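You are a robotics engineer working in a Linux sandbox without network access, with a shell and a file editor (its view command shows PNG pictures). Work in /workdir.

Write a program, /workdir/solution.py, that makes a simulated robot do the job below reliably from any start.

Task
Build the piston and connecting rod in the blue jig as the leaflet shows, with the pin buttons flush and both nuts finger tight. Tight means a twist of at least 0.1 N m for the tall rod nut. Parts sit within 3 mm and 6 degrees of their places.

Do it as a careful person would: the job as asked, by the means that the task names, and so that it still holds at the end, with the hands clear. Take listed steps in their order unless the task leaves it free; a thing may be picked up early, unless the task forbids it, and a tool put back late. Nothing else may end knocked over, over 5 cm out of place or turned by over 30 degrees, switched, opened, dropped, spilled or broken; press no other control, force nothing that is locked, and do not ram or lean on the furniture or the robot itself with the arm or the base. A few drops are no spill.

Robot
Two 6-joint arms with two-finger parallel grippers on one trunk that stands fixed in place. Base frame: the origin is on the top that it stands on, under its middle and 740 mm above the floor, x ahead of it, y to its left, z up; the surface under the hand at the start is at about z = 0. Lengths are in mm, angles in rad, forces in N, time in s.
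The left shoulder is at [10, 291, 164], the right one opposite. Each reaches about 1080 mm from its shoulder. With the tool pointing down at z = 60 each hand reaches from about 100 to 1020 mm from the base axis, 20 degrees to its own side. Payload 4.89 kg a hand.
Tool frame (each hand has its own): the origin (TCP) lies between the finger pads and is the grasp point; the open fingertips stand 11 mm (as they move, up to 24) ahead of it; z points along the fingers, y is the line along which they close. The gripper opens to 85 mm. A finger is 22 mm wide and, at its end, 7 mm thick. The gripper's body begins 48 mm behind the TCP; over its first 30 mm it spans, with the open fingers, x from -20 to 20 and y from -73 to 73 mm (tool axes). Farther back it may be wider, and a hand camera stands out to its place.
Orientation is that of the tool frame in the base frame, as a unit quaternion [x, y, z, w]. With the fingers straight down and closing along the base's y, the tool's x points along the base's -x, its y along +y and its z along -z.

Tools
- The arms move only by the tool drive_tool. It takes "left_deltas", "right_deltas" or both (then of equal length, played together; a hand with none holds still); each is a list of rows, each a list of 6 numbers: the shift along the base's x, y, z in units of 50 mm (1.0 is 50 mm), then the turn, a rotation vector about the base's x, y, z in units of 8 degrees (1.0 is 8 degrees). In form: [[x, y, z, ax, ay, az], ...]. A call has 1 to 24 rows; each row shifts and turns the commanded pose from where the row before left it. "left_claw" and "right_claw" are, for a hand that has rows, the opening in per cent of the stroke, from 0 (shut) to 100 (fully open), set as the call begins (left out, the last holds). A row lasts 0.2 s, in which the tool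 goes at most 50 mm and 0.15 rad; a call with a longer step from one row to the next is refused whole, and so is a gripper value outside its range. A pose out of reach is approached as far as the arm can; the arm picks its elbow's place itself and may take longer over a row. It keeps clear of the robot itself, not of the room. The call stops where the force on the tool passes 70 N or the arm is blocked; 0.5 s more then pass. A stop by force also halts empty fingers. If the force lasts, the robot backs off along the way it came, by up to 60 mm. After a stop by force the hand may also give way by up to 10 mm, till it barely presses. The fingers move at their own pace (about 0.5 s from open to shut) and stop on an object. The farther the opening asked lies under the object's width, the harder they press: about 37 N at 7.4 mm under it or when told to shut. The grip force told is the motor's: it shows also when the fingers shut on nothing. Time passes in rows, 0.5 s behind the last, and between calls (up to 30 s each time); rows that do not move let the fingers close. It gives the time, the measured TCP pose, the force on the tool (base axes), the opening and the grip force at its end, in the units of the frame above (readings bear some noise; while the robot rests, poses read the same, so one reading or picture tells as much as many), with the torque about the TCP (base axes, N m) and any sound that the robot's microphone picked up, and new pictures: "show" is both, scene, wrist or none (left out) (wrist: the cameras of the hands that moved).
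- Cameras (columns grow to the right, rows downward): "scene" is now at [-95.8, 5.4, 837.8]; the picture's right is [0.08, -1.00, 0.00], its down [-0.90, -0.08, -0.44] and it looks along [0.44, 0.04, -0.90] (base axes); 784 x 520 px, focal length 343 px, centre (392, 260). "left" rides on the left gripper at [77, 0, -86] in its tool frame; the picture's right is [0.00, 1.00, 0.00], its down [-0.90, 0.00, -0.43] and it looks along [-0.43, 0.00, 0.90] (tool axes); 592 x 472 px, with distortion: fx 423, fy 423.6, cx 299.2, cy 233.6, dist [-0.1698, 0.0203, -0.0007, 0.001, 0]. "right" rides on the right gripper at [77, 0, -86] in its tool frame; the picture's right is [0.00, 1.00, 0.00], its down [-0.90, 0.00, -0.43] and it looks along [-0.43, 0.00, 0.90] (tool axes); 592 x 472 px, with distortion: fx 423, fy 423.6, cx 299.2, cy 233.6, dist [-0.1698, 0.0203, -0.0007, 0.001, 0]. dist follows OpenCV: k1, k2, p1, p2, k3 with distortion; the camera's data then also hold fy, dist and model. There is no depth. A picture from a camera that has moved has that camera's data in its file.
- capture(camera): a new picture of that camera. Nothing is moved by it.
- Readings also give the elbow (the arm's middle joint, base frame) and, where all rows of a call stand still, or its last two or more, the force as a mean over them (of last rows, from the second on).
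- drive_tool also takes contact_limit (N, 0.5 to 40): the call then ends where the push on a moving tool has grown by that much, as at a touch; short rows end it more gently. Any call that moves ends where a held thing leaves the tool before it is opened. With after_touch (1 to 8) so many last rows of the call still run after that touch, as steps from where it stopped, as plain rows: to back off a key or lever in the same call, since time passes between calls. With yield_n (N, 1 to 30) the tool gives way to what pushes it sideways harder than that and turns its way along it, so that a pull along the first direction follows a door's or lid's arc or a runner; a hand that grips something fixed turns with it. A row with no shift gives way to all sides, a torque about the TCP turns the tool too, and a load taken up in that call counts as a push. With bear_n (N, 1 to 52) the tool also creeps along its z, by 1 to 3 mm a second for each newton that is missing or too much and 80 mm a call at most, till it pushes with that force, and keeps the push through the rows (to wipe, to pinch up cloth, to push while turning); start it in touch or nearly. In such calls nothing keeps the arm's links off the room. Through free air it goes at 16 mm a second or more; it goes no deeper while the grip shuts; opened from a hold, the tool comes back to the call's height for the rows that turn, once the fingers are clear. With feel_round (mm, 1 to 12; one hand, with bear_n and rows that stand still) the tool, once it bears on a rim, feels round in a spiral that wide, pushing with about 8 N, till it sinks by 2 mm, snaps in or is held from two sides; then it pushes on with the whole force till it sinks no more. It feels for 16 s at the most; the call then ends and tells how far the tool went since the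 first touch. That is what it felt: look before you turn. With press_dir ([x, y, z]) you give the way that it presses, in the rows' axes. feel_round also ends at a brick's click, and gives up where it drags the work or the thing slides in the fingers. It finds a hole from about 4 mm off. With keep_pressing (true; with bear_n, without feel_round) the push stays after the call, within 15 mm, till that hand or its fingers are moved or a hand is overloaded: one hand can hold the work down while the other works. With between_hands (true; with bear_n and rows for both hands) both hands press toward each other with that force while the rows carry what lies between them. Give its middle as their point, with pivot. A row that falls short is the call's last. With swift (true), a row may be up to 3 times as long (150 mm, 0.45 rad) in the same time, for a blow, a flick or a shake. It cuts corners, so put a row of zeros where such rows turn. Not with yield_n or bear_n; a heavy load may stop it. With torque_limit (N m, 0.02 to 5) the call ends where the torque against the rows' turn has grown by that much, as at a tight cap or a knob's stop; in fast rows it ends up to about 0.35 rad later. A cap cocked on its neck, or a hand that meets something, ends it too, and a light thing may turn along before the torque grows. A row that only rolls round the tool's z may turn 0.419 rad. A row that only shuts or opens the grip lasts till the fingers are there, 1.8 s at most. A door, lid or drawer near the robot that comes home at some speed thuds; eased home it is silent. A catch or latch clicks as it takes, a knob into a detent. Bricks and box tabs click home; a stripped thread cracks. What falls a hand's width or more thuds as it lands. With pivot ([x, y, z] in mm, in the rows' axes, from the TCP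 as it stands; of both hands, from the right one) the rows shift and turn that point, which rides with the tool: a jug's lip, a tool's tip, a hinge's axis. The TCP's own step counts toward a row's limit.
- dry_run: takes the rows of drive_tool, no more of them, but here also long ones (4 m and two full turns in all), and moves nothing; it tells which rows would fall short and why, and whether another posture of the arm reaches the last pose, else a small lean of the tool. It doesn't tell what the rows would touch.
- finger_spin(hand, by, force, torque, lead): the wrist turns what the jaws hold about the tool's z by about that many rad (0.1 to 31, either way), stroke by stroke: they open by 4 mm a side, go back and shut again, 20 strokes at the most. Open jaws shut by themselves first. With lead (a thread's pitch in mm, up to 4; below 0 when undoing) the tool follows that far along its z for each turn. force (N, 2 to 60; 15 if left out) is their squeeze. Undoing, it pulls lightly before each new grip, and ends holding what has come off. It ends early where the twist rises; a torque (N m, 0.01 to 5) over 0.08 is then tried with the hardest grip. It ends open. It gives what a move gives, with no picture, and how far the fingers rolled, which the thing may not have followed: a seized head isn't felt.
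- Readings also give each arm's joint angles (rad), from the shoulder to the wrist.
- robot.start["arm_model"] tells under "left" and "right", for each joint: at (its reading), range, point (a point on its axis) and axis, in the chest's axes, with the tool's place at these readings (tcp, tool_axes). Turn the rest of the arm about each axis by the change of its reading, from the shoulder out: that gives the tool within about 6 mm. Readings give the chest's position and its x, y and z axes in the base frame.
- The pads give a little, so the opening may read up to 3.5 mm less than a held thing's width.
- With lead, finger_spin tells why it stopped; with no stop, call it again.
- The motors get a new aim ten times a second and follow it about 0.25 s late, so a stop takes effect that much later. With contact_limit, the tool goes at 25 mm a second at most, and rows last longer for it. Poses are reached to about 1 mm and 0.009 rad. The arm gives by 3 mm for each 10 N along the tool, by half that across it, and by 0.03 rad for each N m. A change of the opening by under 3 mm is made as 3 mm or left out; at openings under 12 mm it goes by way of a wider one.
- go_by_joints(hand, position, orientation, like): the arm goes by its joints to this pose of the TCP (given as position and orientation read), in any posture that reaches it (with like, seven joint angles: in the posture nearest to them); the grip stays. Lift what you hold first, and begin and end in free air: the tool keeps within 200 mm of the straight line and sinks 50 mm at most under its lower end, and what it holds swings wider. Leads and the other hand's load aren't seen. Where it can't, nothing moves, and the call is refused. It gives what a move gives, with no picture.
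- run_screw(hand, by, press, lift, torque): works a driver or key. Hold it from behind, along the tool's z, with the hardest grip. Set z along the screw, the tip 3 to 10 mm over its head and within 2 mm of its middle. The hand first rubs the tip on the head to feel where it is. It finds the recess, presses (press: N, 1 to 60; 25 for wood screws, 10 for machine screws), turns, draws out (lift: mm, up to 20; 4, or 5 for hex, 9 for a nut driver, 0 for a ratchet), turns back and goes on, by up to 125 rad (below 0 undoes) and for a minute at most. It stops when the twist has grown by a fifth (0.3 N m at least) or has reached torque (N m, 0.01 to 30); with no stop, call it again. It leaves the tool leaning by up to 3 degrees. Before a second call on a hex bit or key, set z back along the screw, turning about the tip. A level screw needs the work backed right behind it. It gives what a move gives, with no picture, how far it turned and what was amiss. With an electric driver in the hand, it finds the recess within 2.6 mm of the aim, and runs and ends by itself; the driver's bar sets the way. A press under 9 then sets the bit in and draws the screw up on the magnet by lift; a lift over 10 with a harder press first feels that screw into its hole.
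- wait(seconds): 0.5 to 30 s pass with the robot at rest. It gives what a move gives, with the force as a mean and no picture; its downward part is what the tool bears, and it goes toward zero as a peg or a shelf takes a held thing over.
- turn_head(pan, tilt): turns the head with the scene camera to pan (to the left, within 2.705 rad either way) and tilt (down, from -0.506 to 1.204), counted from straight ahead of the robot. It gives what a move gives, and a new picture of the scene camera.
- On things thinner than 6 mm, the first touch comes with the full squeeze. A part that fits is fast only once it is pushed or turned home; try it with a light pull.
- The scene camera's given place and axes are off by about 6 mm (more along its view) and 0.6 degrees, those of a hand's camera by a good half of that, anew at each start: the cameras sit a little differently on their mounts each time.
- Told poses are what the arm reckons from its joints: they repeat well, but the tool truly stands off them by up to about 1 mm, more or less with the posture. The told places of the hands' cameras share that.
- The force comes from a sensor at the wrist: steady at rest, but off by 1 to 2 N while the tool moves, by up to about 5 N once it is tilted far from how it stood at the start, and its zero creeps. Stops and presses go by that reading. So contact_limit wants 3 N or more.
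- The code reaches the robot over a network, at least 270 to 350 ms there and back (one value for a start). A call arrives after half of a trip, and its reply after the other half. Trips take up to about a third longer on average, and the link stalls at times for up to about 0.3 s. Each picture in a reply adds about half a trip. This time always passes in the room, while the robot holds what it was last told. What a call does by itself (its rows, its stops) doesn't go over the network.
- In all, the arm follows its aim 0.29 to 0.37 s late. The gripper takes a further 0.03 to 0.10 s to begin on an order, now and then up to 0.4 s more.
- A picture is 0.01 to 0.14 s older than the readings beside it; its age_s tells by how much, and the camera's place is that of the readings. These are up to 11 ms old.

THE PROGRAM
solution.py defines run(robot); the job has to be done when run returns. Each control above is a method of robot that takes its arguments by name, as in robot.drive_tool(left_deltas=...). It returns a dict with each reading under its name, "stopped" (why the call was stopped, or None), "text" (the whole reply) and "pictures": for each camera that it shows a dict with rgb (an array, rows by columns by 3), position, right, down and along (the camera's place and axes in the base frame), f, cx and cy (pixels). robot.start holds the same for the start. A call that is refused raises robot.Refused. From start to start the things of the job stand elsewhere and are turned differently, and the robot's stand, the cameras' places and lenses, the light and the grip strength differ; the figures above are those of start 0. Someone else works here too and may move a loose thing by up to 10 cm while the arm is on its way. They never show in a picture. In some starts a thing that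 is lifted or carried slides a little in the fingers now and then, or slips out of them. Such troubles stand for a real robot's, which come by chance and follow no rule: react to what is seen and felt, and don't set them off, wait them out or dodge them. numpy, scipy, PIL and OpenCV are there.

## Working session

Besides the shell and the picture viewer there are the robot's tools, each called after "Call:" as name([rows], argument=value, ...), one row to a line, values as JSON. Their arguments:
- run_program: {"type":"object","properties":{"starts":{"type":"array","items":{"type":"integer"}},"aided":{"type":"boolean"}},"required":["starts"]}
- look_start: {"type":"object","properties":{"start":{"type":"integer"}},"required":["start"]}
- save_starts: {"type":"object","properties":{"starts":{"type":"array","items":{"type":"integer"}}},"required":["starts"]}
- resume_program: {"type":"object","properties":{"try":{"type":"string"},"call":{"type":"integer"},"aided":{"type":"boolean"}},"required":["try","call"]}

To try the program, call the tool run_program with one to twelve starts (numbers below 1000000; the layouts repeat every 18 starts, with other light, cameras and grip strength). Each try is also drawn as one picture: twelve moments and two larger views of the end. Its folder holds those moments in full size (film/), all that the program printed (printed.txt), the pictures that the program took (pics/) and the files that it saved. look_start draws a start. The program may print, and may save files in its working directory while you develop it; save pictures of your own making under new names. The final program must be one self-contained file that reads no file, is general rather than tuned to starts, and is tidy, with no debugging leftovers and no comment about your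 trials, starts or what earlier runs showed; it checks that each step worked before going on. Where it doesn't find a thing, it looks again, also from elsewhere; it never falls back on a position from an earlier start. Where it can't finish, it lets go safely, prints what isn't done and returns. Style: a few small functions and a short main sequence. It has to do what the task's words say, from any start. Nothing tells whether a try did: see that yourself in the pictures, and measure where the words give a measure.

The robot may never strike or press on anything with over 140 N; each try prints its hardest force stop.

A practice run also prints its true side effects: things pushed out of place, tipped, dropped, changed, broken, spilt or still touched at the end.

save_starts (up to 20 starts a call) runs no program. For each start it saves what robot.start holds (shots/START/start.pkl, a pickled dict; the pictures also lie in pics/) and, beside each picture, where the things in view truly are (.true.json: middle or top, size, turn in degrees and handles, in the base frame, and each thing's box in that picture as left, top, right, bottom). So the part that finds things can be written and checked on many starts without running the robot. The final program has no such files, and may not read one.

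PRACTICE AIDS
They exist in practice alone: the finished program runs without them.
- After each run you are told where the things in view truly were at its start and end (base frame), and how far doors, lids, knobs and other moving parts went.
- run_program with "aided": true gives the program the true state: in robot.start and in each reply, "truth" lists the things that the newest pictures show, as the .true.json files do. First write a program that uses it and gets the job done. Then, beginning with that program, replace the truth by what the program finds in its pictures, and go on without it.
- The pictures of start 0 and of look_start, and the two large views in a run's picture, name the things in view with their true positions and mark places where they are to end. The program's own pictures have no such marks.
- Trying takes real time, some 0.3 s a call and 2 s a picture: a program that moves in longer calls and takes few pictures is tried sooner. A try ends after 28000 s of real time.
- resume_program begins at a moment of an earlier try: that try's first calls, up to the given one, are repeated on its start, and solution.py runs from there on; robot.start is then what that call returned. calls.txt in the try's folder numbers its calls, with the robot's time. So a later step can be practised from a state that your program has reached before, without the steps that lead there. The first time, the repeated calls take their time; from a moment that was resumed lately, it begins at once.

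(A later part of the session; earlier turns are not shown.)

```bash
cd /workdir && wc -l src/*.py && cat src/70_job.py
```

```text
  174 src/10_geometry.py
  127 src/20_models.py
  177 src/25_robot.py
  150 src/30_vision.py
  229 src/35_search.py
  239 src/40_arms.py
  109 src/50_find.py
  152 src/60_plan.py
  411 src/70_job.py
   58 src/90_main.py
   69 src/dev.py
 1895 total


# ---------------------------------------------------------------- taking and putting

OUT, FAR_SIDE = np.array([0.0, -1, 0]), turn("z", 180)
NUT_DROP, THREAD_PITCH = 5.9, 1.25

# Where each part is let go, in the jig's frame, and the way from there to where it sets out.
SEATS = {
    "piston": (shift(z=JIG_FLOOR), 122 * UP),
    "rod": (shift(z=SPLIT_LEVEL), 107 * UP),
    "pin": (shift(0, -21, PIN_LEVEL), 42 * OUT),
    "first button": (shift(0, -32.5, PIN_LEVEL + 0.8), 26 * OUT),
    "second button": (FAR_SIDE @ shift(0, -32.5, PIN_LEVEL + 0.8), -26 * OUT),
    "lower shell": (shift(z=SPLIT_LEVEL), 70 * UP),
    "gauge": (shift(z=SPLIT_LEVEL), 62 * UP),
    "upper shell": (shift(z=SPLIT_LEVEL) @ turn("y", 180), 46 * UP),
    "cap": (shift(z=SPLIT_LEVEL), 46 * UP),
    "first nut": (shift(STUD_X, 0, SPLIT_LEVEL + STUD_TOP - NUT_DROP) @ turn("z", 30), 19 * UP),
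    "second nut": (shift(-STUD_X, 0, SPLIT_LEVEL + STUD_TOP - NUT_DROP) @ turn("z", 30), 19 * UP),
}
IN_THE_BORE = ("pin", "first button", "second button")
# How much farther along that way a part sits than where it is let go, at the least and at the most.
FARTHER = {"pin": (0, 26), "button": (6, 7), "nut": (0, 8)}
PECKS = [(0, 0)] + arc(1.5, 90, 390, 6) + arc(3, 90, 360, 4)


def goal_of(cell, name):
    jig, (seat, way) = cell.things["jig"], SEATS[name]
    return Goal(jig @ seat, jig[:3, :3] @ way, ["piston"] if name in IN_THE_BORE else ["jig"] + cell.built, 0)


def sits_at(name, pose, goal):
    kind, way, limits = kind_of(name), unit(goal.way), (4, 12) if name in IN_THE_BORE else (2.5, 5)
    seat = frame(way * -np.clip((goal.pose - pose)[:3, 3] @ way, *FARTHER.get(kind, (0, 0)))) @ goal.pose
    for same in SYMMETRIES[kind]:
        step = step_between(np.eye(4), inv(seat @ same) @ pose)
        if kind in ROUND_ABOUT:
            step[3 + ROUND_ABOUT[kind]] = 0
        if norm(step[:3]) < limits[0] and norm(step[3:]) < limits[1]:
            return True
    return False


def confirm(cell, name, view):
    """Fits a part anew in a close view, by way of its holder if it is in one. Raises a setback if it is gone."""
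    for thing in ([KEPT[name][0]] if name in cell.kept else []) + [name]:
        shape, pose = cell.shape(thing), cell.things[thing]
        cover = cell.solid(without=[thing] + cell.parts_in(thing))
        spread = (0.7, 0.7, 0.2, 0.01, 0.01, 1.5) if thing in cell.kept else (3, 3, 0.3, 0.01, 0.01, 6)
        pose, quality = refit(shape, pose, [view], spread, cover, level_pivot(shape, pose), LEVEL, 5)
        note("confirm", thing, inv(cell.things[thing]) @ pose, quality)  # dev
        if quality < 0.33:
            cell.forget(thing)
            raise Setback(f"the {thing} is not where it was")
        cell.place(thing, pose)


def take(cell, name, goals, arms):
    """Picks a part up so that it can go to one of the goals. Gives the arm, or None if there is no such grasp."""
    for arm, grasp, goal in islice(plans(cell, name, goals, arms), 30):
        tool, end = cell.things[name] @ grasp.pose, goal.pose @ grasp.pose
        then = [tool, raised(tool, 280), frame(goal.way) @ end, end]
        if travel(cell, arm, tool @ shift(z=-HOVER), grasp.opening, then):
            break
    else:
        return None
    note("take", name, arm.side, grasp.pose, grasp.opening, grasp.cost, tilts([cell.things[name], goal.pose], [grasp], 180).ravel())  # dev
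    arm.exit = arm.aim
    confirm(cell, name, cell.look(arm))
    part, tool = cell.things[name], cell.things[name] @ grasp.pose
    cell.forget(name)
    arm.settle(tool @ shift(z=-HOVER))
    if not arm.glide([tool], 5, contact_limit=9):
        arm.settle(tool)
    if apart(arm.pose, tool)[0] > 2.5:
        raise Setback(f"the fingers are held up on their way to the {name}")
    arm.set_jaws(0)
    if abs(arm.width - grasp.width) > 2.4:
        arm.set_jaws(grasp.opening)
        raise Setback(f"the fingers missed the {name}")
    arm.holds, arm.grip, arm.exit = name, grasp.pose, None
    stuck_in = kind_of(name) == "button" and part[2, 3] > 30
    way_out = frame(part[:3, :3] @ OUT * 18) @ tool if stuck_in else shift(z=15) @ tool
    arm.move([way_out], 4, contact_limit=20)
    return arm


def check_hold(cell, arm):
    """Raises a setback if the part has left the fingers."""
    if arm.holds is not None and arm.width < 5:
        name, arm.holds = arm.holds, None
        cell.last_seen[name] = arm.pose @ inv(arm.grip)
        raise Setback(f"the {name} slipped out of the fingers")


def grip_seen(cell, arm, view):
    """The grip on the held part as the hand's own camera shows it, for the part may have slid.

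    The picture tells little along the line of sight, so there the slide is taken to be downward."""
    shape, held, pivot = shape_of(arm.holds), view.tool @ inv(arm.grip), arm.grip @ shift(z=18)
    here, lower = (refit(shape, shift(z=-drop) @ held, [view], (1.5, 0.2, 1.5, 0.7, 3, 0.7), cell.solid(), pivot,
                         view.tool[:3, [0, 2]].T, 6) for drop in (0, 10))
    pose, quality = lower if lower[1] > here[1] + 0.07 else here
    was, now = apply(held, middle(shape)), apply(pose, middle(shape))
    sight, weights = unit(now - view.eye), np.array([4, 4, 0.04])
    depth = (was - now) * weights @ sight / (sight * weights @ sight + (arm.width / 60) ** 4)
    note("in hand", arm.holds, step_between(held @ pivot, pose @ pivot), "->", now + depth * sight - was, quality)  # dev
    return inv(frame(depth * sight) @ pose) @ view.tool if quality > 0.25 else arm.grip


def sighted(cell, view, guides, held=Shape()):
    """The shift from where the guides are known to be to where this view has them."""
    if not guides:
        return np.eye(4)
    error, quality = refit(cell.solid(guides), np.eye(4), [view], (1.5, 1.5, 0.3, 0.01, 0.01, 2.5),
                           cell.solid(without=guides) + held, frame(cell.things[guides[0]][:3, 3]), LEVEL, 3)
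    note("sighted", guides[0], inv(cell.things[guides[0]]) @ error @ cell.things[guides[0]], quality)  # dev
    return error if quality > 0.25 else np.eye(4)


def inspect(cell, arm, name, goal):
    """Notes where a part that was just let go is seen, or that it is not seen near its goal."""
    view, shape = cell.look(arm), shape_of(name)
    cell.forget(name)
    view.pose = inv(sighted(cell, view, goal.guides, shape.at(goal.pose))) @ view.pose
    pose, quality = fit(shape, goal.pose, [view], (1, 1, 1, 2, 2, 2), cell.solid(), pivot=frame(middle(shape)))
    note("inspect", name, inv(goal.pose) @ pose, quality)  # dev
    cell.last_seen[name] = goal.pose
    if quality > 0.3:
        cell.place(name, pose)


def feed(arm, end, way):
    """Feeds the held part against `way` till it stops, trying a little to each side where that is short of the end."""
    side = unit(np.cross(way, (0.01, 0.02, 1)))
    for aside in np.array(PECKS) @ (side, np.cross(side, way)):
        start = frame(aside + way * ((arm.aim - end)[:3, 3] @ way)) @ end
        arm.glide([start, frame(aside - 8 * way) @ end], 2 + 2 * way[2], contact_limit=7)
        note("feed", arm.holds, aside, (arm.pose - end)[:3, 3] @ way, arm.reading[arm.side + "_force"])  # dev
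        if (arm.pose - end)[:3, 3] @ way < 2 or arm.width < 5:
            return True
        arm.glide([frame(3 * way) @ arm.aim])
    return False


def insert(cell, arm, goal):
    """Lines the held part up by sight and brings it to its goal."""
    for _ in range(2):
        check_hold(cell, arm)
        view = cell.look(arm)
        arm.grip = grip_seen(cell, arm, view)
        if putting_cost(cell.room(arm, None), goal, arm.grip, arm.width, -1.5) == np.inf:
            raise Setback(f"the {arm.holds} has slid too far in the fingers")
        end = sighted(cell, view, goal.guides, shape_of(arm.holds).at(view.tool @ inv(arm.grip))) @ goal.pose @ arm.grip
        end = disturbed(cell, end, unit(goal.way), goal)  # dev
        arm.exit = frame(goal.way) @ end
        arm.settle(arm.exit)
        if not goal.guides:
            arm.glide([shift(z=-10) @ end], 4, contact_limit=7)
        if not goal.guides or feed(arm, end, unit(goal.way)):
            return check_hold(cell, arm)
        arm.back_off()
    raise Setback(f"the {arm.holds} does not go in")


def put(cell, arm, goals):
    """Brings the held part to one of the goals and lets it go. Tells whether any was within reach."""
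    for goal in islice(placings(cell, arm, goals), 10):
        end = goal.pose @ arm.grip
        if travel(cell, arm, frame(goal.way) @ end, then=[end]):
            break
    else:
        return False
    insert(cell, arm, goal)
    name, arm.holds, arm.exit = arm.holds, None, arm.aim @ shift(z=-HOVER)
    cell.last_seen[name] = goal.pose
    arm.set_jaws(arm.width + SPARE)
    arm.back_off()
    if goal.guides == ["piston"]:
        cell.place(name, frame(-6 * unit(goal.way)) @ goal.pose)
    else:
        inspect(cell, arm, name, goal)
    return True


def know(cell, name):
    """Finds a part again if its place is not known."""
    if name not in cell.things and name in cell.kept:
        find(cell, KEPT[name][0], [])
    elif name not in cell.things:
        haunts = [cell.last_seen[name]]
        if name in KEPT and KEPT[name][0] in cell.things:
            haunts.append(cell.things[KEPT[name][0]] @ KEPT[name][1])
        find(cell, name, [], haunts)


def lost(cell, name):
    """Notes that a part is not where it was built in, and gives the setback for that."""
    cell.built.remove(name)
    cell.forget(name)
    return Setback(f"the {name} is not in its place")


def is_seated(cell, name):
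    if name in cell.things and name not in cell.built and sits_at(name, cell.things[name], goal_of(cell, name)):
        cell.place(name, goal_of(cell, name).pose)
        cell.built.append(name)
    return name in cell.built


def fetch(cell, name, arms, prepare):
    """Picks a part up for its seat if one of the arms can, else in order to set it down where it can be taken better."""
    goal, arm = goal_of(cell, name), None
    if any(plans(cell, name, [goal], arms)):
        prepare()
        arm = take(cell, name, [goal], arms)
    if arm is None:
        recover(cell)
        arm = take(cell, name, spare_goals(cell, name, goal), cell.arms)
    if arm is None:
        cell.forget(name)
        raise Setback(f"the {name} cannot be taken")
    return arm


def install(cell, name, arms=None, prepare=lambda: None):
    """Brings a part to its seat, or else to where it can be taken better. Tells whether it is seated."""
    goal, arms = goal_of(cell, name), arms or cell.arms
    arm = next((arm for arm in cell.arms if arm.holds == name), None)
    if arm is None:
        know(cell, name)
        if is_seated(cell, name):
            return True
        arm = fetch(cell, name, arms, prepare)
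    if arm in arms and any(placings(cell, arm, [goal])):
        prepare()
    if not (arm in arms and put(cell, arm, [goal]) or put(cell, arm, spare_goals(cell, name, goal))):
        raise Setback(f"there is nowhere to put the {name}")
    return is_seated(cell, name)


# ---------------------------------------------------------------- pin and buttons

FLUSH, BUTTONS = 26.5, {-1: "first button", 1: "second button"}


def arm_beside(cell, side):
    """The arm on the jig's near side (-1), where the pin board is, or on its far side (1)."""
    return cell.arms[int(cell.things["jig"][1, 1] * side < 0)]


def mouth(cell, side):
    """The pose of a button that sits flush on this side."""
    return cell.things["jig"] @ turn("z", 90 + 90 * side) @ shift(0, -FLUSH, PIN_LEVEL)


def pushing_poses(opening, offsets, sink):
    """Yields a cost and the tool's pose at the bore's mouth, with the corners of the tips about `sink` inside."""
    for tilt, lean, flip, offset in product((15, 22, 30, 45), (0, -25, 25), (0, 180), offsets):
        corner = turn("y", lean) @ turn("x", 2 * tilt) @ shift(z=-sink) @ turn("x", -tilt) @ shift(offset, 0, -1)
        tool = corner @ turn("z", 90) @ DOWN @ shift(11, 0, -tip_reach(opening)) @ turn("z", flip)
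        yield abs(tilt - 30) + abs(lean) + flip / 4, tool


def press(cell, side):
    """Pushes home what is in the bore on one side. The hand stays there.

    Over a button both fingertips come to rest on the rim; the bare pin is reached with the corner of one."""
    def tool(style, gap):
        return mouth(cell, side) @ shift(y=-gap) @ style

    def tightness(style):
        return 4 * room.crowding([tool(style, gap) for gap in (34, 15, -2)], opening, 1)

    arm, button = arm_beside(cell, side), BUTTONS[side]
    if arm.busy:
        return
    room = cell.room(arm, without=IN_THE_BORE + ("piston",))
    opening, offsets, sink = (6, (0,), 0) if button in cell.built else (22, (-14.7, 14.7), 5.5)
    for _, style in cheapest(pushing_poses(opening, offsets, sink), tightness):
        if travel(cell, arm, tool(style, 34), opening, [tool(style, 0)]):
            break
    else:
        raise Setback(f"the {arm.side} hand cannot reach the bore")
    arm.exit, arm.busy = tool(style, 34), True
    arm.settle(arm.exit)
    arm.glide([tool(style, -3)], 2, contact_limit=7)
    proud = (inv(mouth(cell, side)) @ (tool(style, 0) - arm.pose))[1, 3]
    note("press", side, sink, style, proud, arm.reading[arm.side + "_force"], arm.reading["stopped"] is not None)  # dev
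    if proud > 3.5:
        raise lost(cell, button) if button in cell.built else Setback("the pin stands out of the bore")


def fit_pin(cell):
    if not install(cell, "pin"):
        return False
    press(cell, -1)
    cell.place("pin", cell.things["jig"] @ shift(z=PIN_LEVEL))
    arm_beside(cell, -1).back_off()
    return True


def button_seen(cell, side):
    """Whether a hand that has just pressed sees brass in the bore, from where it is or else from beside the jig."""
    arm, face = arm_beside(cell, side), mouth(cell, side)
    arm.set_jaws(40)
    return shows_brass(cell.look(arm), face) or any(
        shows_brass(view, face) for view in look_at(cell, face[:3, 3], 200, heading(face[:, 1]), 35))


def fit_button(cell, side):
    """The pin slides freely, so one hand holds against it while the other fits the button."""
    if not install(cell, BUTTONS[side], [arm_beside(cell, side)], lambda: press(cell, -side)):
        return False
    press(cell, -side)
    press(cell, side)
    for arm in cell.arms:
        arm.back_off()
    for side, name in BUTTONS.items():
        if name in cell.built:
            cell.place(name, mouth(cell, side))
            if not button_seen(cell, side):
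                raise lost(cell, name)
    return True


def fit_buttons(cell):
    """Fits the buttons that are missing; if none is, it presses both flush again."""
    missing = [side for side, name in BUTTONS.items() if name not in cell.built]
    return all(fit_button(cell, side) for side in missing or [1])


# ---------------------------------------------------------------- nuts

NUT_SEAT, TIP_LEVEL, NUT_OPENING, STROKE, TWIST = 171.7, 181.6, 17, 240, 0.17


def over(stud, yaw, level=TIP_LEVEL):
    """The tool's pose over a stud, with the fingertips at this level."""
    return frame((*stud[:2, 3], level), stud[:3, :3]) @ turn("z", yaw) @ DOWN @ shift(z=-tip_reach(13))


def roll(arm, stud, opening, start, end, levels):
    """Sets the jaws and rolls the hand about the stud, with the tips at one level before, two on the way, one after."""
    way = np.linspace((start, levels[1]), (end, levels[2]), 2 + int(abs(end - start) / 22))
    steps = [(start, levels[0])] * 2 + list(way) + [(end, levels[3])]
    return arm.drive([over(stud, *step) for step in steps], opening, **({} if opening else {"torque_limit": 0.3}))


def nut_height(cell, name, view, stud):
    """How far a nut stands over its seat."""
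    seat = frame((*stud[:2, 3], NUT_SEAT))
    pose, quality = max((fit(SHAPES["nut"], seat @ shift(z=z) @ turn("z", yaw), [view], (0.3, 0.3, 1.5, 0.3, 0.3, 8),
                             cell.solid(without=[name])) for z, yaw in product((0, 2.5, 5, 7.5), (0, 20, 40))),
                        key=lambda result: result[1])
    note("nut height", inv(seat) @ pose, quality)  # dev
    if quality < 0.3:
        raise lost(cell, name)
    cell.place(name, pose)
    return pose[2, 3] - NUT_SEAT


def hand_over(cell, name, stud):
    """Brings a hand over a nut so that it can roll through a whole stroke. Gives the arm and its yaw."""
    def unease(arm, yaw):
        middle_roll = abs(posture_of(arm.side, over(stud, yaw - STROKE / 2))[5])
        sweep = [over(stud, yaw - angle, 200) for angle in range(0, STROKE + 1, 40)]
        return middle_roll + rooms[arm].crowding(sweep, 25, -50) if middle_roll < 50 else np.inf

    rooms = {arm: cell.room(arm, without=[name]) for arm in cell.arms}
    starts = ((3 * effort(arm, stud[:3, 3]), arm, yaw) for arm in cell.arms for yaw in range(30, 360, 60))
    for _, arm, yaw in cheapest(starts, unease):
        if travel(cell, arm, over(stud, yaw, 222), 24, [over(stud, yaw - angle) for angle in (0, 120, 240)]):
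            return arm, yaw
    raise Setback(f"no hand can turn the {name}")


def tighten(cell, name):
    """Runs a nut down in long strokes, then twists it tight in short ones, which keep the fingers off the cap."""
    goal = goal_of(cell, name)
    arm, yaw = hand_over(cell, name, goal.pose @ turn("z", -30))
    view, guides = cell.look(arm), [part for part in goal.guides if part != name]
    stud = sighted(cell, view, guides, cell.solid([name])) @ goal.pose @ turn("z", -30)
    lead = THREAD_PITCH * STROKE / 360
    strokes = int((nut_height(cell, name, view, stud) - 0.4) / lead)
    low, top, high = TIP_LEVEL, TIP_LEVEL + lead, TIP_LEVEL + 6
    arm.exit = over(stud, yaw, 222)
    arm.settle(arm.exit)
    arm.set_jaws(NUT_OPENING + 1)
    arm.move([over(stud, yaw, top)], 5, contact_limit=9)
    for _ in range(strokes):
        if (roll(arm, stud, 0, yaw, yaw - STROKE, (top, top, low, low))
                or roll(arm, stud, NUT_OPENING, yaw - STROKE, yaw, (low, high, high, top))):
            raise Setback(f"the {name} binds")
    start = yaw - (yaw - 30) % 180
    roll(arm, stud, NUT_OPENING, yaw, start, (high, high, high, low))
    for _ in range(12):
        arm.reading = cell.robot.finger_spin(hand=arm.side, by=np.pi / 3, force=20, torque=TWIST, lead=THREAD_PITCH)
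        arm.aim, arm.opening, tight = arm.pose, arm.width, "rose to the torque" in (arm.reading["stopped"] or "")
        note("spin", inv(stud) @ arm.pose @ DOWN, arm.reading["text"].split("head pan")[-1][20:].replace("\n", "; "))  # dev
        arm.move([over(stud, start)])
        if tight:
            break
    arm.back_off()
    view = cell.look(arm)
    return nut_height(cell, name, view, sighted(cell, view, guides, cell.solid([name])) @ goal.pose) < 1.3 and tight


def fit_nut(cell, name):
    return install(cell, name) and tighten(cell, name)
```

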